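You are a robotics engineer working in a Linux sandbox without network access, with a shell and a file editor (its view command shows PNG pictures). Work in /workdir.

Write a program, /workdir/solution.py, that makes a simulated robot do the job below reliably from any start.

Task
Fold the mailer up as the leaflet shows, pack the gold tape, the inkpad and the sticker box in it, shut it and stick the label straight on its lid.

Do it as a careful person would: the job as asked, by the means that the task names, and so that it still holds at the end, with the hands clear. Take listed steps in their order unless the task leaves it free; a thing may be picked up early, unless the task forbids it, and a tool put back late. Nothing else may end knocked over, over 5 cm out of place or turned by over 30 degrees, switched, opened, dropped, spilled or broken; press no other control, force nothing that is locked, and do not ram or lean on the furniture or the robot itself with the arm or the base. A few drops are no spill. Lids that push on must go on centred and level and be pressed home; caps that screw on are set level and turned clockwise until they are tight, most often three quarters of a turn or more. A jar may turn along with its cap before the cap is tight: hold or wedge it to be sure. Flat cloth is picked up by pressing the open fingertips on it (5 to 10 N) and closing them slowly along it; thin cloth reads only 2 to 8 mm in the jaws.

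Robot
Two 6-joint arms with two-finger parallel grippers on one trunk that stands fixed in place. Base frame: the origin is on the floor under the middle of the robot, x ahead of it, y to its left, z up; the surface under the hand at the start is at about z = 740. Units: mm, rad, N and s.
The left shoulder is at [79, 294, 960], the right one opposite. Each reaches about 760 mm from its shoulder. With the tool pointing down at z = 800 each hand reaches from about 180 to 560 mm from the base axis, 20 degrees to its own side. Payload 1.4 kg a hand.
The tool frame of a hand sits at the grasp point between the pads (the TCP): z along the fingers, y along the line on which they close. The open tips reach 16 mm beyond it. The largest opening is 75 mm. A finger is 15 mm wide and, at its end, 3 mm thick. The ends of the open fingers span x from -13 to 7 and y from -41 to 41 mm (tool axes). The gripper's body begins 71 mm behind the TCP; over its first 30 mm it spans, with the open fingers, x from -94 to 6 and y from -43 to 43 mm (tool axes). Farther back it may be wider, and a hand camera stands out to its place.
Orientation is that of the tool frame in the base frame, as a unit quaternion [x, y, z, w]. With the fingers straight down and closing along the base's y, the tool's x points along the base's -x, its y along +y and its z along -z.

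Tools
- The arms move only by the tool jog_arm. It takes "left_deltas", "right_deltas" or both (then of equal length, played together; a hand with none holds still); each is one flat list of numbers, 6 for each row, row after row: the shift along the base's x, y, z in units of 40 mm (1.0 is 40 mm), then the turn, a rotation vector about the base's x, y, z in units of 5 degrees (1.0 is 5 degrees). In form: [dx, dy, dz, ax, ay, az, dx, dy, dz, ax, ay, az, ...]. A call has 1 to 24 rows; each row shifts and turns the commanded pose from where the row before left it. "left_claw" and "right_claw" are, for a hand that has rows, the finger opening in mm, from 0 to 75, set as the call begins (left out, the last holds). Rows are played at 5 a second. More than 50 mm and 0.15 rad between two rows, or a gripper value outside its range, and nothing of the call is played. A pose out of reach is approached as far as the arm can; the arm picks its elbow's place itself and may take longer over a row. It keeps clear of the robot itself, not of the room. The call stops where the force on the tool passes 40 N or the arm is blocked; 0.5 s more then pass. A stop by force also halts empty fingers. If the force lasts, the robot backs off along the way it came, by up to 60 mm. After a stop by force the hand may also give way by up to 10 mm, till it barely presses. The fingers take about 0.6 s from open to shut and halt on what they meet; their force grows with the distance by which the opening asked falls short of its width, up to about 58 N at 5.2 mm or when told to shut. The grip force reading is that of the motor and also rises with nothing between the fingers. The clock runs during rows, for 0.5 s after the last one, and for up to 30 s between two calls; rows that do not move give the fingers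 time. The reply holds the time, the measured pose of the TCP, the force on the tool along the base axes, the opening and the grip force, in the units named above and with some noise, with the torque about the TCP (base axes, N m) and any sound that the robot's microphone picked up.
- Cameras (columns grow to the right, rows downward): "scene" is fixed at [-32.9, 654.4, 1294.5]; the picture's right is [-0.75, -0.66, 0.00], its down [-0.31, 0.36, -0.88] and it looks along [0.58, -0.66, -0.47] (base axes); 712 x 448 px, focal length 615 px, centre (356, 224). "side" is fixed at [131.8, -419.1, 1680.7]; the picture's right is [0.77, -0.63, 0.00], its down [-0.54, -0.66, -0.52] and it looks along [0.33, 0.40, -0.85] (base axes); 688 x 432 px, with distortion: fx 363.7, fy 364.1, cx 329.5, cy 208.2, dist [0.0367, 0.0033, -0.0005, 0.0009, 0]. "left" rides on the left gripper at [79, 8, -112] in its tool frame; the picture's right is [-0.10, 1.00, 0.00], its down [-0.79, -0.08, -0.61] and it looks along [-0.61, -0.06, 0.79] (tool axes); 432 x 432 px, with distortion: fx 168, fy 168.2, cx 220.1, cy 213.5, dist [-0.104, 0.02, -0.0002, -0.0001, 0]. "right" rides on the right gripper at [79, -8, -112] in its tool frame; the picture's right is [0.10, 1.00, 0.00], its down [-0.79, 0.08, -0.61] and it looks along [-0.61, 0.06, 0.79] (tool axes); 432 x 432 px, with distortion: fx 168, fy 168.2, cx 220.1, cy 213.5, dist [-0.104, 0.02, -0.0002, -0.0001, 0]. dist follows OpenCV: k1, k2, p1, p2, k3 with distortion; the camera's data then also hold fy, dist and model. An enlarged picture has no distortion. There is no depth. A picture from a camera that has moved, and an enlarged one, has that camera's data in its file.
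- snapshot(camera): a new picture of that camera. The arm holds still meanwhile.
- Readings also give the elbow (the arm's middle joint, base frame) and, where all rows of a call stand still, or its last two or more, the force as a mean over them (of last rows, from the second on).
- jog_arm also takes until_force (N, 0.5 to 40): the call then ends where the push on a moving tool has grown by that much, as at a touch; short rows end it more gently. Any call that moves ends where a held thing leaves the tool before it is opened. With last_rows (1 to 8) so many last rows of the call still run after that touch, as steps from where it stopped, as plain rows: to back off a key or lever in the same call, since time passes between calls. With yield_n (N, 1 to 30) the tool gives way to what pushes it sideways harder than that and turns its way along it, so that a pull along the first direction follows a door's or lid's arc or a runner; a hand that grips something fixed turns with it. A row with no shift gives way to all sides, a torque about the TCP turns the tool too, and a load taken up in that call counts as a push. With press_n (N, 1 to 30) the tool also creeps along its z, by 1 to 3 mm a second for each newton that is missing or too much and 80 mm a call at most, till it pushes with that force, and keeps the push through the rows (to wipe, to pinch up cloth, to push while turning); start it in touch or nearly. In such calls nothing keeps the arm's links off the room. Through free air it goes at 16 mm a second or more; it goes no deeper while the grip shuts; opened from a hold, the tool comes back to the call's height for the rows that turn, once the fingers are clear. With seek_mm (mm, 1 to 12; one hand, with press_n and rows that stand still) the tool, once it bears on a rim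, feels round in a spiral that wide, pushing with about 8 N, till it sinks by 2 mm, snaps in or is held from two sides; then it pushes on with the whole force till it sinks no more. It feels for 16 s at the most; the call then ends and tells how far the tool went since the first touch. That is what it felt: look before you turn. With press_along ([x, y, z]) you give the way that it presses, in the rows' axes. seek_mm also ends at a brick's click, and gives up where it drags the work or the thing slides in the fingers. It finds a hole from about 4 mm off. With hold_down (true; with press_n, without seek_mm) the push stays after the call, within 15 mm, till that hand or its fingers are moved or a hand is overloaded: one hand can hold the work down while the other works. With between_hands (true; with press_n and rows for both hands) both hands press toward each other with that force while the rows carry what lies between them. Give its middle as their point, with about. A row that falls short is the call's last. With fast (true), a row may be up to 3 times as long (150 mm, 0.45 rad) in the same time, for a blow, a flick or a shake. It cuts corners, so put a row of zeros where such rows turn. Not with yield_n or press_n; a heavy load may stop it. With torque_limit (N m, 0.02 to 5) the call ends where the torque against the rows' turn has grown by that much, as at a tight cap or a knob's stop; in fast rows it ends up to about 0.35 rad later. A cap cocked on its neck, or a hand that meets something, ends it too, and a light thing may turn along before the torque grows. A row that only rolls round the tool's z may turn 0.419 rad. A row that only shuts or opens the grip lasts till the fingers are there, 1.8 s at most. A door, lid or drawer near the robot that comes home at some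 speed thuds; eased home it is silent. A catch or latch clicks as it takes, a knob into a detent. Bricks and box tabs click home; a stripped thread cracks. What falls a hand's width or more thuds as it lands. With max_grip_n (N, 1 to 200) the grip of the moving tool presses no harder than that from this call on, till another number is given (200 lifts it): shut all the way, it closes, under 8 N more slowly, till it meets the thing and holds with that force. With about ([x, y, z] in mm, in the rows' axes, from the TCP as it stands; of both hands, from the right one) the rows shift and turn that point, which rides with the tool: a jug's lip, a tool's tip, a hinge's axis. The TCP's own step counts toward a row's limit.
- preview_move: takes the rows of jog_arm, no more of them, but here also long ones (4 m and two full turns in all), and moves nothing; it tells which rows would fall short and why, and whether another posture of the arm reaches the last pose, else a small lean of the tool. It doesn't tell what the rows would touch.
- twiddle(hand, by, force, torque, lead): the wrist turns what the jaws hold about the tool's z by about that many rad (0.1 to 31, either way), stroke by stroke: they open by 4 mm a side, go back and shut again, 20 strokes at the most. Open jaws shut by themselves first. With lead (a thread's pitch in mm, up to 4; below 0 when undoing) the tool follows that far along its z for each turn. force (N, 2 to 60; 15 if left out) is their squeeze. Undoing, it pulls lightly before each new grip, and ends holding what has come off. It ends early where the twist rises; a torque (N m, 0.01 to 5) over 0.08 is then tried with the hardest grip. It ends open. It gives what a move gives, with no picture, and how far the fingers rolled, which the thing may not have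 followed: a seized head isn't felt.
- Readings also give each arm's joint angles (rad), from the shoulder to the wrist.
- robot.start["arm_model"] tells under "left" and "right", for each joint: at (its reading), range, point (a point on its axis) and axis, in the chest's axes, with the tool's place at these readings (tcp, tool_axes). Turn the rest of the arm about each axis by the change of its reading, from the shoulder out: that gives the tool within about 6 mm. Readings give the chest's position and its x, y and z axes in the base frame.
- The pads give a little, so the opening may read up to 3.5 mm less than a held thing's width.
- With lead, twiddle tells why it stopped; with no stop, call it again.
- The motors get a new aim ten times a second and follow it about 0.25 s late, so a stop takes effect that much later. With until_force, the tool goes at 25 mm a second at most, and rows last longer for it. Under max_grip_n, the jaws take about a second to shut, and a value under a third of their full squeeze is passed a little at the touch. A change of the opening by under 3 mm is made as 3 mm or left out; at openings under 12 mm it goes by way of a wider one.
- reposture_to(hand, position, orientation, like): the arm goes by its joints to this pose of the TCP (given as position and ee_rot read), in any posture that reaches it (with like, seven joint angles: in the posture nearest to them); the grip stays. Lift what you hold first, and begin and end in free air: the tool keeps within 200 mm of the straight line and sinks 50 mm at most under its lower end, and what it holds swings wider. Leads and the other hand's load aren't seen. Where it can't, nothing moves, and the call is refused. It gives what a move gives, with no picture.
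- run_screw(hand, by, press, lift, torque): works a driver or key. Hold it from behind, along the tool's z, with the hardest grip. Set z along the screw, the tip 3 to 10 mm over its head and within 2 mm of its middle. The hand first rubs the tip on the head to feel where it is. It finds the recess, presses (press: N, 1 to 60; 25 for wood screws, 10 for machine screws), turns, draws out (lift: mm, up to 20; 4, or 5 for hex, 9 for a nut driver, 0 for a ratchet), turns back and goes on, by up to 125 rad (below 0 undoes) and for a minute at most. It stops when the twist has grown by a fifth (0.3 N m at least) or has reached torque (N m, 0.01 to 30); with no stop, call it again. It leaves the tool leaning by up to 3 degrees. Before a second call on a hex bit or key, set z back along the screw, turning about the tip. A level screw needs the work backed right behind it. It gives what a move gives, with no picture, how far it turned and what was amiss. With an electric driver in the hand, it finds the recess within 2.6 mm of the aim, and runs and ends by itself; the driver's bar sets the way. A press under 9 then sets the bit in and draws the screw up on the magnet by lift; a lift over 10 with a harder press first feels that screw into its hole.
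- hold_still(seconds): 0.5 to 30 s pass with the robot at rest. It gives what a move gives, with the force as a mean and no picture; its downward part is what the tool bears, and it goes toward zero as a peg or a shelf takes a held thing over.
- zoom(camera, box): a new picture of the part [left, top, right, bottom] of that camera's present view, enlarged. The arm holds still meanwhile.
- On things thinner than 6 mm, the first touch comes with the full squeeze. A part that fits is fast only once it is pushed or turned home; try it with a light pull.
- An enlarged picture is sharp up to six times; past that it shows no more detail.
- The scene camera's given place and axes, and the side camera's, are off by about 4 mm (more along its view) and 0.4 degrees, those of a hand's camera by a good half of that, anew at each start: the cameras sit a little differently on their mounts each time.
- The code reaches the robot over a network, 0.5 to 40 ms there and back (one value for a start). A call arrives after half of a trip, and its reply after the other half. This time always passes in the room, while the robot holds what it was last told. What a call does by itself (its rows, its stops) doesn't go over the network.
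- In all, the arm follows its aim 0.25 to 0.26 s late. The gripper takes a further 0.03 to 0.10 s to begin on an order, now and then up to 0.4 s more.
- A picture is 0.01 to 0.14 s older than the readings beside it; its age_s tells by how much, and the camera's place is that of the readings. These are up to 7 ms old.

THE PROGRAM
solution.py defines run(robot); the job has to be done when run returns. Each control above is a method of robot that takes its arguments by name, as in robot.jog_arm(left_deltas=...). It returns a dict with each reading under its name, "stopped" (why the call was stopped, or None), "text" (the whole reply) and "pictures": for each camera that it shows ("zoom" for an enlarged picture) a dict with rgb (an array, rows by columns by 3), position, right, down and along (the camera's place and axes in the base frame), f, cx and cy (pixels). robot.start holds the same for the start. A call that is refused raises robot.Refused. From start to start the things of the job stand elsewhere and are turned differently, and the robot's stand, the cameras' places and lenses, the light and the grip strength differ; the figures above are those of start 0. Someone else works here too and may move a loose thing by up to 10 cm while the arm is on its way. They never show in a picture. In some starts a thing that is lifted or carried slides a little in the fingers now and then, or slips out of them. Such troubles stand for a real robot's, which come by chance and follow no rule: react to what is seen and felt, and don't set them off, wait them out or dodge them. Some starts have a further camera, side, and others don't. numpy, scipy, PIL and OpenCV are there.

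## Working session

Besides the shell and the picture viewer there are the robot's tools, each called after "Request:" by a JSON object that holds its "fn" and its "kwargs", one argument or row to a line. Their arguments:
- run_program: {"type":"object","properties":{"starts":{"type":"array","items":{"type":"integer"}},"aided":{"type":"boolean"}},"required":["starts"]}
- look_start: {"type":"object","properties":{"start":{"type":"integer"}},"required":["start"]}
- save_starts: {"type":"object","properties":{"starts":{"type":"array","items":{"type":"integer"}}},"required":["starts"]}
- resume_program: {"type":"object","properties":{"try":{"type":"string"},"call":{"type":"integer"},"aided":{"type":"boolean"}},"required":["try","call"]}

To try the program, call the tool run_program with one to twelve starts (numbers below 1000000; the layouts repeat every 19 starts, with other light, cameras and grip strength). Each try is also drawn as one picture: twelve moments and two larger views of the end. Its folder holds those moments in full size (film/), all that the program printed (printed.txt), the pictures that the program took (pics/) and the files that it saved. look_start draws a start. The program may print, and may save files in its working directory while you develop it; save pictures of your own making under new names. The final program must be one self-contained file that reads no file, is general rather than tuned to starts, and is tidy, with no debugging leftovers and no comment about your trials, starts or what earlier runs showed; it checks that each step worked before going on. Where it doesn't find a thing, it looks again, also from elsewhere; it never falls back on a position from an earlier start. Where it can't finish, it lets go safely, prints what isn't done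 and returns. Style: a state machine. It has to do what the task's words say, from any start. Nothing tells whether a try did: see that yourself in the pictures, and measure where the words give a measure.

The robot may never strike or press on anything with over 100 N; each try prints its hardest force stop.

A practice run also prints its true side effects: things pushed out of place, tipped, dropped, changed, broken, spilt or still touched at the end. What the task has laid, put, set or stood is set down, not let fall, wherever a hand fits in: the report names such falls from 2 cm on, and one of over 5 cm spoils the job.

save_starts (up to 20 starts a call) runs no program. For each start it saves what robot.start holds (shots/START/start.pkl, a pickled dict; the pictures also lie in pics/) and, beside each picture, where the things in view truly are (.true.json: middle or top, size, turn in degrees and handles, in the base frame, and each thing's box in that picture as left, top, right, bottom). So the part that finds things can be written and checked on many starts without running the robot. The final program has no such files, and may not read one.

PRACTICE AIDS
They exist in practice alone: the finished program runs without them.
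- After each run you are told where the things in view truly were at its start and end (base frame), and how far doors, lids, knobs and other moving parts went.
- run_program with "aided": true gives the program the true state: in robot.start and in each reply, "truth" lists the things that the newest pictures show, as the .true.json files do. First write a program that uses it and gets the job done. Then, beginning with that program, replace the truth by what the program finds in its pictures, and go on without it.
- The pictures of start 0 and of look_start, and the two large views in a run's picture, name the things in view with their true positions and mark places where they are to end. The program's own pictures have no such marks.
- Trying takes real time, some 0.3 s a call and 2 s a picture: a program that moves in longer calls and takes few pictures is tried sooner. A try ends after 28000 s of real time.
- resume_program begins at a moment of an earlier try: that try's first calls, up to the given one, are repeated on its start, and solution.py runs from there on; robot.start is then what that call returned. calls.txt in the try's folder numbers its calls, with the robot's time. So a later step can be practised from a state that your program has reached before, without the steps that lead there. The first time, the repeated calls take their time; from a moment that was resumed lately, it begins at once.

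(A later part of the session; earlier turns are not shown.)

```bash
cd /workdir; cat src/d_sight.py
```

```text
# ---------------------------------------------------------------- sight

class View:
    """A picture, with the camera and the arms as they stood when it was taken."""

    def __init__(self, rig, camera, picture):
        self.rig, self.belief, self.camera = rig, rig.belief, camera
        self.rgb = np.asarray(picture["rgb"]).astype(np.float32)
        self.size = vec(*self.rgb.shape[1::-1])
        self.focal = vec(picture["f"], picture.get("fy", picture["f"]))
        self.centre = vec(picture["cx"], picture["cy"]) - 0.5
        self.dist = vec(*picture["dist"]) if picture.get("dist") is not None else np.zeros(5)
        self.given = camera_frame(picture)
        self.arm = next((arm for arm in rig.arms if arm.name == camera), None)
        if camera + " lens" not in self.belief.blocks:
            self.belief.reset(camera + " lens", np.zeros(6), [3, 3, 6, 5, 5, 5])
        self.take_up()

    def take_up(self):
        """Notes how the arms stand. Each picture has a small error of its own."""
        self.postures = {arm: (arm.q.copy(), arm.way.copy(), arm.width) for arm in self.rig.arms}
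        self.belief.reset(self.camera + " shake", np.zeros(6), [0.3, 0.3, 0.3, 1.5, 1.5, 1.5] if self.arm else 0.2)
        self.update()

    def update(self):
        """Places the camera by the present belief."""
        carrier = self.given
        if self.arm:
            q, way, _ = self.postures[self.arm]
            carrier = self.arm.linkage(q + self.arm.error(q, way))[0] @ nudge(self.belief[self.camera + " shake"]) @ self.arm.mount
        else:
            carrier = carrier @ nudge(self.belief[self.camera + " shake"])
        self.frame = carrier @ nudge(self.belief[self.camera + " lens"])
        self.eye = self.frame[:3, 3]

    def sway(self):
        """How the camera shifts and turns with each number of the belief."""
        blocks, out = self.belief.blocks, np.zeros((6, len(self.belief.mean)))
        if self.arm:
            out = self.arm.sway(*self.postures[self.arm][:2], self.eye)
        out[:, blocks[self.camera + " lens"]] = twist_columns(self.frame, self.eye)
        out[:, blocks[self.camera + " shake"]] = twist_columns(self.frame @ inverse(self.arm.mount) if self.arm else self.frame, self.eye)
        return out

    def project(self, points):
        local = (np.asarray(points, float) - self.eye) @ self.frame[:3, :3]
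        flat = np.clip(local[..., :2] / np.maximum(local[..., 2:], 1e-3), -8, 8)
        x, y = flat[..., 0], flat[..., 1]
        r = x * x + y * y
        k1, k2, p1, p2, k3 = self.dist
        grow = np.maximum(1 + r * (k1 + r * (k2 + r * k3)), 0.6)
        bent = np.stack([x * grow + 2 * p1 * x * y + p2 * (r + 2 * x * x),
                         y * grow + p1 * (r + 2 * y * y) + 2 * p2 * x * y], -1)
        return np.clip(self.centre + self.focal * bent, -9999, 9999)

    def rays(self, pixels):
        bent = (np.asarray(pixels, float).reshape(-1, 1, 2) - self.centre) / self.focal
        flat = cv2.undistortPoints(bent, np.eye(3), self.dist).reshape(-1, 2)
        return unit(np.c_[flat, np.ones(len(flat))]) @ self.frame[:3, :3].T

    def on_level(self, pixels, height):
        rays = self.rays(pixels)
        return self.eye + rays * ((height - self.eye[2]) / np.minimum(rays[:, 2:], -1e-3))

    def shows(self, pixels, margin=3):
        return ((pixels >= margin) & (pixels <= self.size - 1 - margin)).all(-1)

    def sample(self, pixels, image=None):
        grid = np.asarray(pixels, np.float32)
        return cv2.remap(self.rgb if image is None else image, grid[..., 0], grid[..., 1], cv2.INTER_LINEAR,
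                         borderMode=cv2.BORDER_REPLICATE)

    def hidden(self, points, margin=3.0):
        """Which points an arm hides."""
        hidden, rays = np.zeros(len(points), bool), points - self.eye
        for arm, (q, way, width) in self.postures.items():
            hand, _, joints = arm.linkage(q + arm.error(q, way))
            for k, (t, planes, _) in enumerate(arm.solids(hand, width)):
                if arm is self.arm and k in (2, 3):
                    continue
                height = planes[:, :3] @ carry(inverse(t), self.eye) + planes[:, 3] - margin
                rate = rays @ (t[:3, :3] @ planes[:, :3].T) + 1e-9
                reach = -height / rate
                enter = np.maximum(np.where(rate < 0, reach, 0).max(1), 0)
                hidden |= enter < np.minimum(np.where(rate > 0, reach, 1).min(1), 1)
            for a, b in zip(joints[:4], joints[1:5]):
                for ball in np.linspace(a, b, int(np.linalg.norm(b - a) / 35) + 2) - self.eye:
                    share = np.clip(rays @ ball / (rays * rays).sum(1), 0, 1)
                    hidden |= np.linalg.norm(share[:, None] * rays - ball, axis=1) < 55
        return hidden

    def gradient(self, points, normals):
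        """Change of each point's pixel along its normal as the point moves."""
        pixels = self.project(points)
        return np.stack([((self.project(points + 0.1 * axis) - pixels) * normals).sum(1) * 10 for axis in (X, Y, Z)], 1)

    def find_fingers(self):
        """Learns how the hand's camera sits on its mount from where it sees the open fingertips."""
        hand, steps = self.arm.hand(), np.arange(-8, 8.01, 0.1)
        slopes, misses = np.zeros((4, len(self.belief.mean))), []
        for side in (1, -1):
            tip = carry(hand, [6, side * (self.arm.width / 2 + 1.9), 0])
            up = unit(cross(self.eye - tip, hand[:3, 1]))
            across = unit(cross(self.eye - tip, up))
            patch = self.sample(self.project(tip - steps[:, None, None] * up + steps[:, None] * across))[..., 2]
            dark = patch < (np.percentile(patch[-20:], 10) + np.percentile(patch[:40], 30)) / 2
            row = np.argmax(dark.sum(1) > 14)
            if not 10 < row < 140 or not 18 < dark[row + 10].sum() < 45:
                return False
            for way, miss in ((up, -steps[row]), (across, steps[dark[row + 5]].mean())):
                slopes[len(misses), self.belief.blocks[self.camera + " lens"]] = -way @ twist_columns(self.frame, tip)[:3]
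                misses.append(miss)
        self.belief.learn(slopes, vec(*misses), 0.25)
        self.update()
        return misses


def is_pink(rgb, shaded=False):
    """Which pixels have the card's colour; in the shade over the board it is dark and bluish."""
    r, g, b = np.moveaxis(np.log(rgb + 8), -1, 0)
    return (r - g > 0.08) & (r + b - 2 * g > 0.13) & (r - b > (-0.35 if shaded else -0.06)) & (
        rgb[..., 0] > (28 if shaded else 55))


class Mailer:
    """Where the mailer is and how far each crease is bent, kept up to date from pictures."""

    def __init__(self, belief, board):
        self.belief, self.board = belief, board
        belief.reset("place", np.zeros(3), 100)
        belief.reset("level", np.zeros(3), 0.05)
        for name in HINGES:
            self.expect(name, 0, 0.05)

    def expect(self, name, angle, spread):
        self.belief.reset(name, angle, spread)

    def angle(self, name):
        return float(self.belief[name][0])

    def angles(self):
        return {name: self.angle(name) for name in HINGES}

    @contextmanager
    def supposing(self, values):
        """For planning ahead: some angles, or the place, are other than now."""
        mean = self.belief.mean.copy()
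        for name, value in values.items():
            self.belief[name][:] = value
        try:
            yield
        finally:
            self.belief.mean = mean

    @property
    def frame(self):
        (x, y, spin), (z, roll, pitch) = self.belief["place"], self.belief["level"]
        return frame([x, y, self.board + z], turn(Z * spin * DEG) @ turn(vec(roll, pitch, 0) * DEG))

    def frames(self):
        return panel_frames(self.frame, self.angles())

    def edges(self, view, frames):
        """Outline points that this view should show against something other than card."""
        owners, points, outward, tangents = [], [], [], []
        for k, (name, (rim, normals, cut)) in enumerate(RIMS.items()):
            t = frames[name]
            sight = unit(carry(inverse(t), view.eye) - rim)
            along = cross(Z, normals)
            across = unit(cross(along, sight))
            across *= np.sign((across * normals).sum(1))[:, None]
            local = rim + CARD / 2 * np.where(cut[:, None], np.sign(sight[:, 2:]) * Z, across)
            keep = abs(sight[:, 2]) > 0.15
            owners.append(np.full(keep.sum(), k))
            points.append(carry(t, local[keep]))
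            outward.append(across[keep] @ t[:3, :3].T)
            tangents.append(along[keep] @ t[:3, :3].T)
        owners, points, outward, tangents = map(np.concatenate, (owners, points, outward, tangents))
        distance = np.linalg.norm(points - view.eye, axis=1)
        pixel = (distance / view.focal[0])[:, None]
        good = view.shows(view.project(points), 5) & ~view.hidden(points)
        for inset in (0, 2):
            good &= card_depth(frames, view.eye, unit(points - inset * pixel * outward - view.eye), owners) > distance - 3
        clear = np.ones(len(points), bool)
        for reach in (1.5, 4):
            clear &= np.isinf(card_depth(frames, view.eye, unit(points + reach * pixel * outward - view.eye), owners))
        good &= clear
        return owners[good], points[good], outward[good], tangents[good]

    def slopes(self, view, frames, owners, points, normals):
        """Change of each point's pixel along its normal with each number of the belief."""
        gradient = view.gradient(points, normals)
        slopes = -np.c_[gradient, cross(points - view.eye, gradient)] @ view.sway()
        blocks, base = self.belief.blocks, frames[None]
        moment = cross(points - base[:3, 3], gradient) * DEG
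        slopes[:, blocks["place"]] = np.c_[gradient[:, :2], moment[:, 2]]
        slopes[:, blocks["level"]] = np.c_[gradient[:, 2], moment @ base[:3, :2]]
        for k, name in enumerate(PANELS):
            mine = owners == k
            while name and mine.any():
                panel, t = PANELS[name], frames[name]
                swing = cross(t[:3, :3] @ panel.axis, points[mine] - carry(t, panel.pivot))
                slopes[mine, blocks[name].start] = (swing * gradient[mine]).sum(1) * DEG
                name = panel.parent
        return slopes

    def search(self, views, rounds=6, count=60):
        """Roughly finds the place and angles, of those in doubt, at which the card best covers the pink in some views."""
        belief, random = self.belief, np.random.default_rng(0)
        numbers = np.concatenate([np.r_[belief.blocks[name]] for name in ["place"] + HINGES])
        fine = vec(2.5, 2.5, 1.5, *[4] * len(HINGES))
        spread = np.sqrt(np.diag(belief.cov))[numbers]
        numbers, fine, spread = (values[spread > fine] for values in (numbers, fine, spread))
        if not len(numbers):
            return
        votes = [cv2.resize(np.where(is_pink(view.rgb), 1, -1.0 * (view.rgb.max(2) > 75)), None, fx=1 / 3, fy=1 / 3,
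                            interpolation=cv2.INTER_AREA) for view in views]
        prior = belief.mean[numbers]

        def merit(guess):
            belief.mean[numbers] = guess
            frames = self.frames()
            points = np.vstack([carry(frames[name], LOOPS[name]) for name in HINGES])
            total = -(((guess - prior) / spread) ** 2).sum() / 2
            for view, vote in zip(views, votes):
                cover = np.zeros(vote.shape, np.uint8)
                for loop in np.split(((view.project(points) - 1) / 3 * 8).astype(np.int32), LOOP_ENDS):
                    cv2.fillPoly(cover, [loop], 1, shift=3)
                total += vote[cover > 0].sum() / 8
            return total

        guesses = prior + spread * random.standard_normal((2 * count, len(prior)))
        for _ in range(rounds):
            best = guesses[np.argsort([-merit(guess) for guess in guesses])[:count // 6]]
            guesses = best.mean(0) + (best.std(0) + fine / 4) * random.standard_normal((count, len(prior)))
            guesses[:2] = best[0], best.mean(0)
        belief.mean[numbers] = best[:4].mean(0)
        belief.cov[numbers] = belief.cov[:, numbers] = 0
        belief.cov[numbers, numbers] = fine ** 2

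    def misses(self, view, pink, shrink):
        """Where a view shows the card's outline: slopes, offsets and scatter of the points found, and the count sought."""
        frames = self.frames()
        owners, points, outward, tangents = self.edges(view, frames)
        if len(points) < 8:
            return np.zeros((0, len(self.belief.mean))), np.zeros(0), np.zeros(0), [0]
        pixels = view.project(points)
        normals = unit((view.project(points + tangents) - pixels)[:, ::-1] * [1, -1])
        normals *= np.sign(((view.project(points + outward) - pixels) * normals).sum(1))[:, None]
        slopes = self.slopes(view, frames, owners, points, normals)
        doubt = np.sqrt(((slopes @ self.belief.cov) * slopes).sum(1))
        reach = np.clip(2.5 * doubt, 0, 36) * shrink + 3
        offsets, found = find_edges(view, pink, pixels, normals, reach)
        view.marks = pixels, offsets, found  #DEV
        return slopes[found], offsets[found], np.maximum(0.7, (reach - 3) / 5)[found], [len(points)]

    def match(self, views):
        """Fits the model to the card's outline in some views. Gives the share of the outline that then agrees."""
        belief = self.belief
        prior, stiffness = belief.mean.copy(), np.linalg.inv(belief.cov)
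        pinks = [is_pink(cv2.GaussianBlur(view.rgb, (0, 0), 0.6), True).astype(np.float32) for view in views]
        for shrink in (1, 0.8, 0.6, 0.4, 0.25, 0.12, 0, 0):
            a, b, scale, sought = map(np.concatenate, zip(*[self.misses(*pair, shrink) for pair in zip(views, pinks)]))
            step = np.zeros(len(prior))
            for _ in range(6):
                weights = 1 / (scale ** 2 + (b - a @ step) ** 2) / 4
                curvature = stiffness + a.T @ (a * weights[:, None])
                step = np.linalg.solve(curvature, a.T @ (weights * b) + stiffness @ (prior - belief.mean))
            belief.mean = belief.mean + step
            for view in views:
                view.update()
        belief.cov = np.linalg.inv(curvature)
        belief.cov = (belief.cov + belief.cov.T) / 2
        return (abs(b - a @ step) < 1.5).sum() / (sought.sum() + 10)

    def track(self, views, slid):
        """Follows the mailer from where it was thought to be, searching wider while the fit is poor."""
        belief, fits = self.belief, []
        mean, cov = belief.mean, belief.cov
        for wider in (0, 1, 2.5):
            belief.mean, belief.cov = mean.copy(), cov.copy()
            belief.loosen("place", vec(1, 1, 0.5) * (slid + 12 * wider))
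            belief.reset("level", np.zeros(3), vec(0.5, 0.4, 0.4) * (0.1 if self.angle("back") < 20 else 1))
            for name in HINGES:
                belief.loosen(name, 3 + 8 * wider if self.angle(name) > 8 else min(slid / 4, 0.8))
            for view in views:
                view.update()
            self.search(views)
            fits.append((self.match(views) - 0.03 * wider, belief.mean, belief.cov))
            if fits[-1][0] > 0.7:
                break
        share, belief.mean, belief.cov = max(fits, key=lambda fit: fit[0])
        return share

    def gauge(self, views, hinge, low, high):
        """The angle, of a range, at which a panel's cut edge lies on a grey line that runs beside pink. Also how well."""
        pinks = [np.clip(np.log(cv2.GaussianBlur(view.rgb, (0, 0), 0.8) + 8) @ vec(1, -1, 0), 0.1, 0.5).astype(np.float32)
                 for view in views]
        rim, normals, cut = RIMS[hinge]
        angles, merits = np.arange(low, high + 1, 2.0), []
        for angle in angles:
            frames = panel_frames(self.frame, {**self.angles(), hinge: angle})
            points, outward = carry(frames[hinge], rim[cut]), normals[cut] @ frames[hinge][:3, :3].T
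            marks = []
            for view, pink in zip(views, pinks):
                sight, pixels = unit(points - view.eye), view.project(points)
                seen = ((sight * outward).sum(1) < -0.3) & view.shows(pixels) & ~view.hidden(points)
                seen &= card_depth(frames, view.eye, sight, HINGES.index(hinge)) > np.linalg.norm(points - view.eye, axis=1) - 3
                across = unit(cross(cross(frames[hinge][:3, 2], outward), sight))
                line = view.sample(view.project(points[:, None] + across[:, None] * vec(-3.5, -0.7, 0, 0.7, 3.5)[:, None]), pink)
                marks += list((0.3 * line[:, [0, 4]].min(1) + 0.7 * line[:, [0, 4]].max(1) - line[:, 1:4].mean(1))[seen])
            merits.append(sum(marks) / (len(marks) + 6))
        merits = np.convolve(merits, [0.25, 0.5, 0.25], "same")
        self.merits = merits  #DEV
        return angles[np.argmax(merits)], merits.max()


def find_edges(view, pink, pixels, normals, reach):
    """For each pixel, how far along its normal the pink ends, and whether it does within reach."""
    steps = np.arange(-reach.max() - 3, reach.max() + 3.01, 0.5)
    line = pixels[:, None] + normals[:, None] * steps[:, None]
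    sums = np.cumsum(view.sample(line, pink), 1)
    drop = 2 * sums[:, 6:-6] - sums[:, :-12] - sums[:, 12:]
    steps = steps[6:-6] + 0.25
    drop[(abs(steps) > reach[:, None]) | ~view.shows(line[:, 6:-6])] = 0
    best = np.argmax(drop - 1.5 * abs(steps) / reach[:, None], 1)
    found = drop[np.arange(len(best)), best] > 4
    fine = np.arange(-2.5, 2.51, 0.25)
    colours = view.sample(pixels[:, None] + normals[:, None] * (steps[best][:, None] + fine)[..., None])
    change = unit(colours[:, -1] - colours[:, 0])
    darker = colours[:, 0, 0] - colours[:, -1, 0] > 0.25 * colours[:, 0, 0]
    change[darker] = -X
    rate = np.maximum((np.diff(colours, axis=1) * change[:, None]).sum(2), 0) ** 2
    return steps[best] + rate @ (fine[1:] - 0.125) / (rate.sum(1) + 1e-6), found
```

```bash
cd /workdir; cat src/e_room.py
```

```text
# ---------------------------------------------------------------- room to move in

def lattice(*spans):
    """All points of a grid, each axis given as (from, to, count)."""
    return np.stack(np.meshgrid(*[np.linspace(*span) for span in spans]), -1).reshape(-1, len(spans))


def skin(corners, pitch):
    """Points all over a solid that is made of stacked rectangles."""
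    points = []
    for a, b in zip(corners.reshape(-1, 4, 3), corners.reshape(-1, 4, 3)[1:]):
        for level in np.linspace(a, b, int(abs(b - a).max() / pitch) + 2):
            for i, j in ((0, 1), (1, 3), (3, 2), (2, 0)):
                points += list(np.linspace(level[i], level[j], int(abs(level[j] - level[i]).max() / pitch) + 1, False))
    return vec(*points)


def cloud_of(name):
    low, high = PANELS[name].outline.min(0), PANELS[name].outline.max(0)
    grid = lattice(*[(a, b, int((b - a) / 8) + 2) for a, b in zip(low, high)], (CARD / 2, CARD / 2, 1))
    corners = np.c_[PANELS[name].outline, np.full(len(PANELS[name].outline), CARD / 2)]
    return np.vstack([RIMS[name][0], corners, grid[PANELS[name].covers(grid)]])


SKINS = [skin(corners, pitch) for (_, corners), pitch in zip(BODY + 2 * FINGER, [22] * 4 + [7, 12, 18] * 2)]
CLOUDS = {name: cloud_of(name) for name in PANELS}
BALL_RADII = vec(*[42] * 7, *[37] * 3)          # along the forearm and the wrist motor
FINGERTIPS = (4, 5, 7, 8, 10)
Key = namedtuple("Key", "frame width push angles", defaults=(np.zeros(3), None))
Plan = namedtuple("Plan", "arm keys shapes merit")


@lru_cache(64)
def card_cloud(base, angles):
    frames = panel_frames(np.frombuffer(base).reshape(4, 4), dict(angles))
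    return {name: carry(frames[name], CLOUDS[name]) for name in PANELS}


def around(*spans):
    """Options and their costs, cheapest first. Each span is (liked value, step, steps down, steps up)."""
    counts = lattice(*[(-down, up, down + up + 1) for _, _, down, up in spans])
    costs = 0.35 * (abs(counts) ** 1.4).sum(1)
    liked, steps = vec(*spans).T[:2]
    return [(costs[k], liked + steps * counts[k]) for k in np.argsort(costs, kind="stable")]


class Shape:
    """The space that an arm takes up in one posture."""

    def __init__(self, arm, q, width):
        self.hand, axes, joints = arm.linkage(q + arm.error(q, 0))
        self.solids = arm.solids(self.hand, width)
        self.skin = np.vstack([carry(t, points) for (t, _, _), points in zip(self.solids, SKINS)])
        self.stem = self.skin[carry(inverse(self.hand), self.skin)[:, 2] < -20]
        for t, planes, corners in arm.cargo:
            self.solids.append((self.hand @ t, planes, corners))
            self.skin = np.vstack([self.skin, carry(self.hand @ t, skin(corners, 15))])
        wrist = carry(self.hand, [-44, 0, -188])
        elbow = joints[2] + 45 * cross(unit(joints[3] - joints[2]), axes[2])
        self.balls = np.vstack([np.linspace(elbow, joints[3], 7), wrist + np.outer([0, 35, 66], arm.side * axes[4])])

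    def distance(self, points, skip=()):
        """About how far the nearest of some points is from the arm; below zero inside it."""
        least = (np.linalg.norm(points[::4, None] - self.balls, axis=2) - BALL_RADII).min()
        local = carry(inverse(self.hand), points)
        points = points[(abs(local - [10, 0, -105]) < [150, 110, 155]).all(1)]
        for k, (t, planes, _) in enumerate(self.solids):
            if k not in skip and len(points):
                planes = planes @ inverse(t)
                least = min(least, (planes[:, :3] @ points.T + planes[:, 3:]).max(0).min())
        return min(least, 45)

    def apart(self, other):
        links = np.linalg.norm(self.balls[:, None] - other.balls, axis=2).min() - 84
        return min(self.distance(other.skin), other.distance(self.skin), links) - 12


class Block:
    """A box that the arms keep away from."""

    def __init__(self, place, size, margin):
        self.frame, self.half, self.margin = place, vec(*size) / 2, margin

    def solid(self):
        x, y, z = self.half
        return hull((-z, -x, x, -y, y), (z, -x, x, -y, y))

    def distances(self, points):
        beyond = abs(carry(inverse(self.frame), points)) - self.half
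        return np.linalg.norm(np.maximum(beyond, 0), axis=-1) + np.minimum(beyond.max(-1), 0)


class Room:
    """Tells how much room a posture leaves, and finds clear ways."""

    def __init__(self, rig, mailer):
        self.rig, self.mailer, self.random, self.hasty = rig, mailer, np.random.default_rng(0), False
        self.blocks = {"trunk": Block(frame([-60, 0, 435]), (400, 1000, 870), 10)}
        for arm in rig.arms:
            self.blocks[arm.name + " shoulder"] = Block(frame(arm.points[0]), (90, 90, 120), 10)

    def card(self, angles=None):
        """Points all over each panel, with some creases at other angles than now."""
        angles = {**self.mailer.angles(), **(angles or {})}
        return card_cloud(self.mailer.frame.tobytes(), tuple(angles.items()))

    def gaps(self, shape, card, touch=(), others=()):
        """The room to spare toward each thing. The fingers may meet the things named in touch."""
        gaps = {}
        for name, block in self.blocks.items():
            points = shape.stem if name in touch else shape.skin
            gaps[name] = min(block.distances(points).min(), block.distances(shape.balls[2:]).min() - 40) - block.margin
        spared = [points for name, points in card.items() if name not in touch]
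        touched = [points for name, points in card.items() if name in touch]
        if spared:
            gaps["card"] = shape.distance(np.vstack(spared))
        if touched:
            gaps["work"] = shape.distance(np.vstack(touched), FINGERTIPS)
        if others:
            gaps["other arm"] = min(map(shape.apart, others))
        return gaps

    def other(self, arm):
        other = self.rig.other(arm)
        return [Shape(other, other.aim, other.claw)] + [Shape(other, other.sent, other.claw)] * int(other.push.any())

    def spare(self, arm, keys, touch=(), others=(), floor=-np.inf):
        """The least room along some key poses, and the arm's shapes there. Gives up below a floor."""
        q, least, shapes = None, np.inf, []
        number = -1  #DEV
        for key in keys:
            number += 1  #DEV
            q = arm.solve(key.frame, q)
            if q is None:
                self.tight = "reach", number  #DEV
                return -np.inf, []
            shapes.append(Shape(arm, q, key.width))
            pushed = q + arm.strain(q, key.push)
            gaps = self.gaps(shapes[-1], self.card(key.angles), touch, others)
            gaps["joints"] = 100 * (min(arm.room(q), arm.room(pushed) + 0.06) - 0.1)
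            if np.linalg.norm(key.push) > 2:
                shapes.append(Shape(arm, pushed, key.width))
                gaps["aim"] = min(map(shapes[-1].apart, others), default=np.inf)
            if min(gaps.values()) < least: self.tight = min(gaps, key=gaps.get), number  #DEV
            least = min(least, *gaps.values())
            if least <= floor:
                break
        return least, shapes

    def choose(self, arm, keys_for, options, touch=(), others=(), enough=8):
        """Of options in the order of their cost, the one that best combines low cost with room."""
        best, choice = -16, None
        for cost, option in options[:7 if self.hasty else 200]:
            if enough - cost <= best:
                break
            keys = keys_for(*option)
            room, shapes = self.spare(arm, keys, touch, others, best + cost)
            if min(room, enough) - cost > best and room > -6:
                best, choice = min(room, enough) - cost, Plan(arm, keys, shapes, room - cost)
                said = option, room, self.tight  #DEV
        if choice is None:
            if self.hasty: raise Trouble("hasty")  #DEV
            r = [(round(self.spare(arm, keys_for(*o), touch, others)[0], 0), self.tight, o.tolist()) for _, o in options[:150]]; log("no plan", r[:1], max(r, default=0))  #DEV
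            raise Trouble("the %s hand has no room for this" % arm.name)
        if (DRY or said[1] < 1) and not self.hasty: log("plan", keys_for.__qualname__.split(".")[1], arm.name[0], vec(*said[0]), "room %.0f" % said[1], *said[2])  #DEV
        return choice

    def lies_free(self):
        """The room between the card and the other things, and between its floor and the board's edge."""
        card, board = self.card(), self.blocks["board"]
        inside = (board.half - abs(carry(inverse(board.frame), card["floor"])))[:, :2].min()
        points = np.vstack(list(card.values()))
        return min(inside, *(block.distances(points).min() - block.margin for name, block in self.blocks.items()
                             if name not in ("board", "table")))

    def best_place(self, plan_works, places):
        """Of some places that the mailer can slide to, the one that best suits some pieces of work."""
        now, least, best, choice = self.mailer.belief["place"].copy(), min(self.lies_free(), 8), -np.inf, None
        for cost, place in places:
            if 6 - cost <= best:
                break
            try:
                self.hasty = True
                for share in (1, 0.7, 0.4):
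                    with self.mailer.supposing({"place": now + share * (place - now)}):
                        if self.lies_free() < least:
                            raise Trouble("something is in the way")
                with self.mailer.supposing({"place": place}):
                    merit = min(6, *(work.merit for work in plan_works())) - cost
                if merit > best:
                    best, choice = merit, place
            except Trouble:
                continue
            finally:
                self.hasty = False
        log("place", choice, "%.1f" % best)  #DEV
        return now if choice is None else choice

    def way(self, arm, q, width, extra=0):
        """Postures along a clear way from the arm's last aim to another one. It may be tight only near its ends."""
        card, other = self.card(), self.other(arm)
        ends = [Shape(arm, posture, width) for posture in (arm.aim, q)]
        rooms = [self.gaps(end, card, (), other) for end in ends]

        def clear(posture):
            shape = Shape(arm, posture, width)
            grown = [0.2 * max(gap(shape.hand, end.hand)[0] - 25, 0) - 1.5 for end in ends]
            return all(room >= min(10 + extra, rooms[0][name] + grown[0], rooms[1][name] + grown[1])
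                       for name, room in self.gaps(shape, card, (), other).items())

        def line(a, b):
            hands = [arm.chain(a + (b - a) * share)[0] for share in (0, 0.5, 1)]
            distance, angle = np.add(gap(*hands[:2]), gap(*hands[1:]))
            postures = list(np.linspace(a, b, int(distance / 14 + angle / 0.14) + 2)[1:-1])
            return postures[2::4] + postures[::4] + postures[1::2]

        for attempt in range(160):
            stops = []
            scatter = self.random.uniform(-1, 1, 3) * np.clip(8 * (attempt - 4), 0, 120)
            for end, seed in zip(ends, (arm.aim, q)) if attempt else ():
                back, up = [12 * attempt] * 2 if attempt < 9 else self.random.uniform(0, 110, 2)
                spin = self.random.uniform(-1, 1, 3) * np.clip(0.02 * (attempt - 20), 0, 0.4)
                stops.append(arm.solve(shifted(end.hand @ frame(-back * Z, turn(spin)), up * Z + scatter), seed))
            if any(stop is None or not clear(stop) for stop in stops):
                continue
            stops = [arm.aim, *stops, q]
            if all(clear(posture) for a, b in zip(stops, stops[1:]) for posture in line(a, b)):
                return stops
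        raise Trouble("the %s hand has no clear way" % arm.name)

    def paced(self, arm, stops, width, speed):
        """Joint rows along a way. The joints trail unequally, so the rows are short where there is little room."""
        def length(a, b):
            parts = arm.levers(a) * (b - a)[:, None]
            return max(np.linalg.norm(parts.sum(0)), 1.5 * np.linalg.norm(parts[3:].sum(0)), 240 * abs(b - a).max())

        card, other = self.card(), self.other(arm)
        postures = np.vstack([np.linspace(a, b, int(length(a, b) / 15) + 1, False) for a, b in zip(stops, stops[1:])] + stops[-1:])
        rooms = [min(self.gaps(Shape(arm, posture, width), card, (), other).values()) for posture in postures]
        times = np.cumsum([0] + [length(a, b) / np.clip(5.5 * min(rooms[k:k + 5]), 45, speed) + 1e-6
                                 for k, (a, b) in enumerate(zip(postures, postures[1:]))])
        ticks = np.linspace(0, times[-1], int(5 * times[-1]) + 2)
        return list(np.transpose([np.interp(ticks, times, joint) for joint in postures.T]))

    def travel(self, arm, target, claw=None, speed=220, extra=0):
        """Brings the fingertips through free air to a frame."""
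        q, claw = arm.solve(target), arm.claw if claw is None else claw
        if q is None:
            raise Trouble("the %s hand cannot reach %s" % (arm.name, target[:3, 3].round()))
        before, *during = (min(self.gaps(Shape(arm, arm.aim, width), self.card()).values())
                           for width in np.linspace(arm.claw, claw, 4))
        at_once = min(during) >= min(before - 1, 5)
        width = claw if at_once else arm.claw
        rows = [arm.aim] * int(at_once * abs(claw - arm.claw) / 25) + self.paced(arm, self.way(arm, q, width, extra), width, speed)
        rows[-1:-1] = [q + share * (rows[-2] - q) for share in (0.4, 0.12)]
        late = 0 if at_once else len(rows) // 2
        if late:
            self.rig.play({arm: rows[:late + 1]}, None, 0, {arm: np.zeros(3)})
        self.rig.play({arm: rows[late:]}, {arm: claw}, 1, {arm: np.zeros(3)})
        if arm.adrift:
            self.rig.anchor(arm)
        else:
            self.rig.learn_drag(arm)
```

```bash
cd /workdir; cat src/f_skill.py; cat exp/common.py; cat src/dev.py
```

```text
# ---------------------------------------------------------------- handling the card

FLAT_ON_BOARD = ("board", "floor", "back", "lid", "left outer", "right outer")
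LIMIT = 140                     # degrees to which a crease can be bent


def pointing(yaw=0, lean=(0, 0)):
    """Tool axes: straight down, turned by yaw, then leant so that the wrist goes toward x and y. In degrees."""
    return turn(vec(-lean[1], lean[0], 0) * DEG) @ turn(Z * yaw * DEG) @ DOWN


class Hands:
    """The ways in which the hands hold, lift and bend the card."""

    def __init__(self, robot):
        self.robot, self.belief = robot, Belief()
        self.rig = Rig(robot, self.belief)
        self.left, self.right = self.rig.arms
        self.mailer = Mailer(self.belief, 752.0)
        self.room = Room(self.rig, self.mailer)
        self.fixed = {name: View(self.rig, name, picture) for name, picture in robot.start["pictures"].items()}

    def pose(self, arm, point, yaw=0, back=0, out=0, tip=(0, 0, 0), pitch=0):
        """The hand frame that puts a spot of the fingers at a point of the mailer's frame.

        All is given as for the left hand and mirrored for the right one."""
        flip = vec(1, arm.side, 1)
        axes = turn(pitch * DEG * Y) @ pointing(arm.side * yaw, (-back, arm.side * out))
        return self.mailer.frame @ frame(flip * point, axes) @ frame(-flip * tip)

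    def spot(self, arm, name, angles, x, y, z=CARD / 2):
        """Where in the mailer's frame a spot of a panel is at some angles, as for the left hand."""
        flip = vec(1, arm.side, 1)
        return flip * carry(panel_frames(np.eye(4), {**self.mailer.angles(), **angles})[name], flip * [x, y, z])

    def toward(self, arm, way):
        return self.mailer.frame[:3, :3] @ (vec(1, arm.side, 1) * way)

    def view(self, camera, box=None):
        reply = self.robot.snapshot(camera=camera) if box is None else self.robot.zoom(camera=camera, box=[float(b) for b in box])
        return View(self.rig, camera, next(iter(reply["pictures"].values())))

    def close_up(self, camera, point, radius):
        """An enlarged picture of a place."""
        whole = self.fixed[camera]
        whole.take_up()
        half = min(whole.focal[0] * radius / np.linalg.norm(point - whole.eye) / whole.size[0], 0.5) * whole.size
        middle = np.clip(whole.project(point), half, whole.size - half)
        return self.view(camera, np.r_[middle - half, middle + half])

    def look(self, *arms, slid=1.0, scene=True):
        """Updates the mailer, which may have slid so far, from the cameras of some hands and from the scene camera."""
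        views = [self.close_up("scene", carry(self.mailer.frame, [30, 0, 60]), 290)] if scene else []
        views += [self.view(arm.name) for arm in arms]
        self.before(views)  #DEV
        share = self.mailer.track(views, slid)
        self.report(views, share)  #DEV
        return share

    def follow(self, plan, keys, speed=50, rest=0, **options):
        for width, group in groupby(keys, lambda key: key.width):
            self.rig.glide(plan.arm, [(key.frame, key.push) for key in group], speed, width, rest, **options)
        self.W(plan.arm, 1)  #DEV

    def reach(self, plan):
        self.room.travel(plan.arm, plan.keys[0].frame, plan.keys[0].width)

    def let_go(self, arm):
        if arm.push.any():
            self.rig.press(arm, np.zeros(3), rows=2)
            self.rig.move(arm, shifted(arm.goal() @ frame(-12 * Z), 8 * Z))

    def stand_by(self, arm):
        """Takes a hand aside, to where its camera sees the mailer."""
        def keys_for(x, y, z, yaw):
            return [Key(self.pose(arm, vec(x, y, z), yaw, 0, 5), arm.claw)]

        self.let_go(arm)
        options = around((-50, 40, 2, 2), (200, 30, 1, 2), (140, 30, 1, 1), (-25, 20, 2, 1))
        self.reach(self.room.choose(arm, keys_for, options, others=self.room.other(arm), enough=20))

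    def hold(self, works, width, force, options):
        """Presses the card on the board with the hand that some pieces of work leave free."""
        arm = self.rig.other(works[0].arm)
        states = [key.angles for work in works for key in work.keys[::-2] if key.angles]

        def keys_for(x, y, yaw, tilt):
            t = self.pose(arm, vec(x, y, CARD + 6 * abs(np.sin(tilt * DEG))), yaw) @ frame(axes=turn(-tilt * DEG * Y))
            return [Key(shifted(t @ frame(-12 * Z), 14 * Z), width), Key(t, width, -force * Z)] + [
                Key(t, width, angles=angles) for angles in states]

        self.let_go(arm)
        plan = self.room.choose(arm, keys_for, options, FLAT_ON_BOARD, sum((work.shapes for work in works), []))
        self.reach(plan)
        self.rig.move(arm, shifted(plan.keys[1].frame, 4 * Z), speed=80)
        self.rig.settle(arm, within=2.5, tries=2)
        self.rig.move(arm, shifted(plan.keys[1].frame, -1.5 * Z), speed=20)
        self.rig.press(arm, -force * Z)
        self.W(arm, 1)  #DEV

    def plan_flick(self, arm, hinge, edge, outward, upto, lift, lean=17, squeeze=5):
        """Raises a cut edge off the board with the pad of one finger, turning it round a crease."""
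        outward, width = vec(*outward, 0), 30
        pivot = vec(*edge, 0) + outward * (outward @ (PANELS[hinge].pivot * [1, arm.side, 1] - vec(*edge, 0)))
        radius = np.linalg.norm(vec(*edge, 0) - pivot)

        def keys_for(lean, tilt):
            back, out = (lean * outward + tilt * cross(outward, Z))[:2] * [-1, 1]

            def key(beyond, height, angle=0, push=np.zeros(3)):
                spoke = outward * np.cos(angle * DEG) + Z * np.sin(angle * DEG)
                t = self.pose(arm, pivot + (radius + beyond) * spoke + height * Z, -90 * abs(outward[0]), back, out)
                t = t @ frame(-np.sign(t[:3, 1] @ self.toward(arm, outward)) * width / 2 * Y)
                return Key(shifted(t, 6 * abs(t[2, 0]) * Z), width, self.toward(arm, push), {hinge: angle})

            keys = [key(4.5, 7), key(3.5, -1.5), key(-2, -1.5, 0, -2 * Z - 1.5 * outward),
                    key(-2, -1.5, 0, -4 * Z - squeeze * outward)]
            for a in np.r_[vec(3, 8, 13) / radius / DEG, np.linspace(20 / radius / DEG, upto, 4)]:
                spoke, tangent = (outward * np.cos(b * DEG) + Z * np.sin(b * DEG) for b in (a, a + 90))
                keys.append(key(-2, 0, a, min(0.06 * radius * a * DEG, lift) * tangent - squeeze * (1 - a / 170) * spoke))
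            return keys + [key(12 + radius * (1 / np.cos(upto * DEG) - 1) / 2, 0, upto)._replace(angles=None)]

        touch = ("board", "front", arm.name + " inner")
        return self.room.choose(arm, keys_for, around((lean, 3, 1, 1), (0, 4, 1, 1)), touch)

    def flick(self, *what):
        """A first small lift leaves the edge a little off the board, so that the pad then gets a sure hold."""
        for attempt in range(5):
            plan = self.plan_flick(*what, lean=17 if attempt % 2 else 11)
            arm, keys = plan.arm, plan.keys
            self.reach(plan)
            self.rig.settle(arm, within=1.2, tries=3)
            self.follow(plan, keys[1:2], 20)
            self.follow(plan, keys[2:4] + keys[3:4], 15)
            for key in keys[4:-1] if attempt else keys[4:6]:
                self.follow(plan, [key], 40 if attempt else 15, 1)
                if gap(arm.hand(), arm.goal())[0] > 9:
                    break
            else:
                if attempt:
                    self.S("flicked", arm)  #DEV
                    return self.follow(plan, keys[-1:], 100, 1)
            self.rig.move(arm, shifted(arm.goal(), 3 * Z - 2 * keys[3].push * [1, 1, 0]), push=np.zeros(3))
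        raise Trouble("the card's edge slips off the finger")

    def against(self, t, width, name, angles):
        """Shifts a hand frame till its fingers just touch the outer face of a panel. Also gives the spot touched."""
        panel = panel_frames(self.mailer.frame, {**self.mailer.angles(), **angles})[name]
        shifts, spots = [], []
        for k, (part, planes, corners) in enumerate(Arm.solids(inverse(panel) @ t, width)):
            if k in FINGERTIPS and (width < 10 or part[2, 1] < 0):
                planes = planes @ inverse(part)
                rate = planes[:, 2] + 1e-9
                reach = (CLOUDS[name] @ planes[:, :3].T + planes[:, 3]) / rate
                leave = np.where(rate < 0, reach, np.inf).min(1)
                enter = np.where(rate > 0, reach, -np.inf).max(1)
                tips = carry(part, corners[corners[:, 2] == 0])
                shifts += [*enter[enter < leave], *-tips[:, 2]]
                spots += [*CLOUDS[name][enter < leave], *tips]
        return shifted(t, min(shifts) * panel[:3, 2]), spots[np.argmin(shifts)]

    def plan_bend(self, arm, hinge, spot, moment, stances, others=(), touch=()):
        """A sweep of the closed fingers that bends a crease to its limit, pushing at a spot of its panel's outer face."""
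        start, spot, crease = self.mailer.angle(hinge), vec(spot[0], arm.side * spot[1], 0), PANELS[hinge]

        def keys_for(*option):
            keys = []
            for angle in np.linspace(start, LIMIT, int((LIMIT - start) / 18) + 2):
                panel = panel_frames(self.mailer.frame, {**self.mailer.angles(), hinge: angle})[hinge]
                stance = [np.interp(angle, np.linspace(0, LIMIT, len(row)), row) for row in zip(*stances)]
                t = frame(carry(panel, spot), self.pose(arm, spot, *vec(*stance) + option)[:3, :3])
                t, touched = self.against(t, 0, hinge, {hinge: angle})
                lever = max(np.linalg.norm(cross(crease.axis, touched - crease.pivot)), 12)
                inward = unit(cross(panel[:3, :3] @ crease.axis, panel[:3, 2]))
                push = (panel[:3, 2] + 0.25 * inward) * moment / lever * min(1, (angle - start) / (9 + 0.55 * start))
                keys.append(Key(t, 0, push, {hinge: angle}))
                if angle == start:
                    keys.insert(0, Key(shifted(t, -10 * panel[:3, 2]), 0, angles={hinge: angle}))
            return keys

        return self.room.choose(arm, keys_for, around((0, 12, 2, 2), (0, 5, 2, 2), (0, 6, 2, 2)), (hinge, *touch), others, 4)

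    def swung(self, hinge, a, b):
        """The angle from one hand frame to another round a crease, in degrees."""
        panel, local = PANELS[hinge], inverse(self.mailer.frames()[hinge])
        a, b = (cross(panel.axis, carry(local, t[:3, 3]) - panel.pivot) for t in (a, b))
        return np.arctan2(cross(a, b) @ panel.axis, a @ b) / DEG

    def drive(self, plan, keys, most, speed=35):
        """Goes through keys that push, and pushes harder, up to a limit, wherever the hand stays behind."""
        gain = 1
        for key in keys:
            force = np.linalg.norm(key.push)
            for _ in range(6):
                gain = min(gain, most / force)
                self.follow(plan, [key._replace(push=gain * key.push)], speed, 1)
                behind = (key.frame - plan.arm.hand())[:3, 3] @ key.push / force
                if self.LOUD > 1: self.S("%s F %.1f behind %.0f" % (vec(*key.angles.values()).round(), gain * force, behind), plan.arm)  #DEV
                if behind < 3 or gain >= most / force:
                    break
                gain += min(0.25 * behind / force, 0.5)
            gain -= min(0.1 * max(-behind - 3, 0) / force, 0.2)

    def bend(self, plan, hinge, aim, most, seconds=8):
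        """Sweeps a panel over to an angle, holds it there for the crease to take a set, and eases it back."""
        arm, keys = plan.arm, plan.keys
        self.follow(plan, keys[1:2], 35)
        self.drive(plan, keys[2:], most)
        push = arm.push
        for force in np.linspace(np.linalg.norm(push), most, 7)[1:]:
            if LIMIT + self.swung(hinge, keys[-1].frame, arm.hand()) > aim:
                self.rig.press(arm, push, 1)
                break
            self.rig.press(arm, force * unit(push), 1, 2)
            if self.LOUD: self.W(arm, 1); self.S("F %.1f reached %.0f" % (force, LIMIT + self.swung(hinge, keys[-1].frame, arm.hand())), arm)  #DEV
        self.rig.hear(self.robot.hold_still(seconds=seconds))
        reached = LIMIT + self.swung(hinge, keys[-1].frame, arm.hand())
        self.S("bent %.0f F %.1f" % (reached, np.linalg.norm(arm.push)), arm)  #DEV
        back = [key._replace(push=key.push * np.clip((key.angles[hinge] - 85) / 60, 0, 1))
                for key in keys[::-1] if key.angles[hinge] > 52]
        self.follow(plan, back, 90)
        self.mailer.expect(hinge, 0.63 * (min(reached, 160) - 9), 5)
        return reached


class Lab(Job if 'Job' in globals() else Hands):
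    def truth(s):
        T, A = truth_of(s.robot.truth); m = T.get('mailer')
        return A, m and vec(*m['centre'], wrapped(m['yaw'] + 90, 360), m['tilt'])
    def S(s, tag, arm=None, sync=False, p=(0, 0, 40), rad=200):
        if arm and not isinstance(arm, str): s.view(arm.name)
        else:
            cam = arm or ('side' if 'side' in s.fixed else 'scene'); v = s.fixed[cam]; P = carry(s.mailer.frame, p); u = v.project(P); h = v.focal[0] * rad / np.linalg.norm(P - v.eye)
            s.view(cam, np.r_[np.maximum(u - [h, h * .63], 0), np.minimum(u + [h, h * .63], v.size)])
        A, m = s.truth()
        log('#%d' % s.robot.n, tag, s.brief(A), m)
        if sync:
            for n, a in A.items(): s.mailer.expect(n, a, .5)
            if m is not None: s.belief.reset('place', m[[0, 1, 3]], .5)
        return A
    LOUD = 0
    def before(s, views):
        keep = [v.rgb for v in views]
        for v in views: v.rgb = v.rgb.astype('u1')
        dump((views, s.mailer, s.robot.truths[-len(views):]), f'v{s.robot.n}.pkl')
        for v, k in zip(views, keep): v.rgb = k
    def report(s, views, seen):
        s.robot.truth = sum(s.robot.truths[-len(views):], [])
        A, m = s.truth()
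        log('#%d' % s.robot.n, 'saw', '%.2f' % seen, s.brief(A), ' '.join(f'{SHORT[n]}={a:.0f}({s.mailer.angle(n):.0f})' for n, a in A.items() if abs(s.mailer.angle(n) - a) > 3.5), *(['at', s.belief['place']] if m is None else ['at', m[[0, 1, 3]], 'err', s.belief['place'] - m[[0, 1, 3]]]))
    def brief(s, A):
        old = s.__dict__.setdefault('told', {}); new = {n: a for n, a in A.items() if abs(a - old.get(n, 0)) > 2}; old.update(new)
        return ' '.join(f'{SHORT[n]}={a:.0f}' for n, a in new.items())
    def W(s, a, level=0):
        M = inverse(s.mailer.frame)
        if level <= s.LOUD: log('    ', a.name[0], (M @ a.hand())[:3, 3].round(), 'miss', (M[:3, :3] @ (a.hand()[:3, 3] - a.goal()[:3, 3])).round(), 'F', a.force.round(), 'w', a.width)
    def locate(s, name, arm=None):
        for c in ([arm.name] if arm else []) + ['left', 'scene']:
            if name in s.room.blocks: s.close_up(c, s.room.blocks[name].frame[:3, 3], 110)
            else: s.view(c)
            t = truth_of(s.robot.truth)[0].get(name)
            if t: s.room.blocks[name] = Block(frame(t['centre'], turn(Z * t['yaw'] * DEG)), t['size'], 2); return True
    def mark(s, name):
        dump((s, s.robot.n), f'ck_{name}.pkl'); print('CHECKPOINT', name, s.robot.n, 't', s.robot.t)
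    def setup(s):
        rig = s.rig
        for v in s.fixed.values(): v.rgb = None
        T, _ = truth_of(s.robot.truth); _, m = s.truth()
        s.belief.reset('place', m[[0, 1, 3]], .3)
        fr = lambda t: frame(t['centre'], turn(Z * (t['yaw'] + 90) * DEG))
        b = fr(T['blue project board']) if 'blue project board' in T else s.mailer.frame @ frame([73, 0, -6])
        s.room.blocks.update(board=Block(b, (370, 800, 12), 3), table=Block(b @ frame([150, 0, -26]), (700, 1600, 40), 3), leaflet=Block(b @ frame([300, 0, 120]), (100, 800, 260), 5),
                             feeder=Block(fr(T['label']) @ frame([55, 0, -38]), (118, 120, 75), 6), label=Block(fr(T['label']), (56, 85, 2), 6))
        s.room.blocks.update({n: Block(fr(T[n]), T[n]['size'], 3) for n in ('gold tape', 'inkpad', 'sticker box') if n in T})
        for k, (x, y, z, yaw, back, out) in enumerate([(-40, 120, 90, -25, 0, 0), (20, 110, 90, -60, 0, 20), (-60, 120, 70, 10, 15, 15)]):
            rig.move_both({a: [s.pose(a, vec(x, y, z), yaw, back, out)] for a in rig.arms}, rest=3, speed=200)
            for a in rig.arms:
                rig.learn_drag(a)
                if k < 1: s.view(a.name, [95, 110, 345, 300]).find_fingers()
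            s.look(*rig.arms, slid=0.01, scene=k == 2)
        s.latched, s.packed = [], []
        s.mark('cal')


def run(robot):
    tap = Tap(robot)
    if RESUME:
        lab, tap.n = undump(zlib.decompress(base64.b64decode(RESUME)), tap)
        for o, d in ((lab.rig, dict(clicks=0)),):
            for k, v in d.items(): o.__dict__.setdefault(k, v)
        for c in ('left', 'right'):
            if c not in lab.fixed: lab.fixed[c] = lab.view(c); lab.fixed[c].rgb = None
        lab.__dict__.setdefault('latched', [a.name for a in lab.rig.arms if lab.mailer.angle(a.name + ' inner') > 60])
        lab.room.hasty = False
        for a in lab.rig.arms: a.__dict__.setdefault('cargo', [])
        lab.__dict__.setdefault('packed', [])
    else:
        lab = Lab(tap); lab.setup()
    try:
        experiment(lab, lab.rig, lab.left, lab.right)
    except Exception:
        print(traceback.format_exc().split("\n")[-2][:300], [(f.name, f.lineno) for f in traceback.extract_tb(__import__("sys").exc_info()[2])][1:])


def why(s, plan, touch=()):
    q = None
    for k in plan.keys:
        q = plan.arm.solve(k.frame, q); S = Shape(plan.arm, q, k.width)
        d = sorted((round(S.distance(p, [j for j in range(10) if j != i])), SHORT[n], i) for n, p in s.room.card(k.angles).items() for i in range(10) if not (n in touch and i in FINGERTIPS))
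        log(vec(*(k.angles or {}).values()).round(), carry(inverse(s.mailer.frame), k.frame[:3, 3]).round(), d[:3])


# ================================================================ DEV ONLY
import pickle, base64, zlib, time, traceback, json
np.set_printoptions(precision=1, suppress=True, linewidth=220)
TN = {"front": "front wall", "back": "back wall", "lid": "lid", "flap": "tuck flap"}
for _s in ("left ", "right "):
    TN.update({_s + "front ear": _s + "front ear", _s + "back ear": _s + "back ear", _s + "wing": _s + "lid wing",
               _s + "outer": _s + "outer wall", _s + "top": _s + "wall top", _s + "inner": _s + "inner wall"})
SHORT = {n: (''.join(w[0] for w in n.split()).upper() if ' ' in n else n) for n in HINGES}


class Tap:
    """Counts calls, keeps the last truth, prints unusual replies."""
    def __init__(self, robot, n=0):
        self._r, self.n, self.start, self.Refused = robot, n, robot.start, robot.Refused
        self.truth = robot.start.get('truth') or []
        self.t = 0; self.truths = []
    def __getattr__(self, name):
        if name.startswith('__'): raise AttributeError(name)
        def call(**kw):
            r = getattr(self._r, name)(**kw)
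            self.n += 1
            if r.get('truth'): self.truth = r['truth']
            if name in ('zoom', 'snapshot'): self.truths.append(r.get('truth') or [])
            self.t = r.get('time', self.t)
            if name not in ('zoom', 'snapshot', 'preview_move'):
                self.last = r
                for line in r['text'].split('\n'):
                    if not line.startswith(('time', 'left_', 'right_', 'chest', 'left joints allow', 'right joints allow')):
                        print('   !', self.n, line[:300])
            return r
        return call


def truth_of(tr):
    T = {t['name']: t for t in tr}
    return T, {n: T['mailer ' + TN[n]]['now'] for n in TN if 'mailer ' + TN[n] in T}


def overlay(view, mailer, name, scale=2):
    im = cv2.resize(view.rgb.astype('u1')[:, :, ::-1], None, fx=scale, fy=scale, interpolation=cv2.INTER_CUBIC)
    if hasattr(view, 'marks'):
        for p, o, f in zip(*view.marks):
            cv2.circle(im, tuple(np.round((p + .5) * scale - .5).astype(int).tolist()), 1, (0, 255, 0) if f and abs(o) < 1 else (0, 0, 255), -1)
    cv2.imwrite(name, im)


class _P(pickle.Pickler):
    def persistent_id(self, o):
        if isinstance(o, Tap): return 'tap'
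        if isinstance(o, type) and globals().get(o.__name__) is o and o.__module__ == Tap.__module__: return 'cls:' + o.__name__


def dump(obj, name):
    with open(name, 'wb') as f: _P(f).dump(obj)


def undump(data, tap):
    import io
    u = pickle.Unpickler(io.BytesIO(data)); u.persistent_load = lambda p: tap if p == 'tap' else globals()[p[4:]]
    return u.load()


def log(*a):
    print(*[np.array2string(x, precision=1, separator=',').replace(' ', '').replace('.,', ',').replace('.]', ']') if isinstance(x, np.ndarray) else x for x in a])
DRY = False
```

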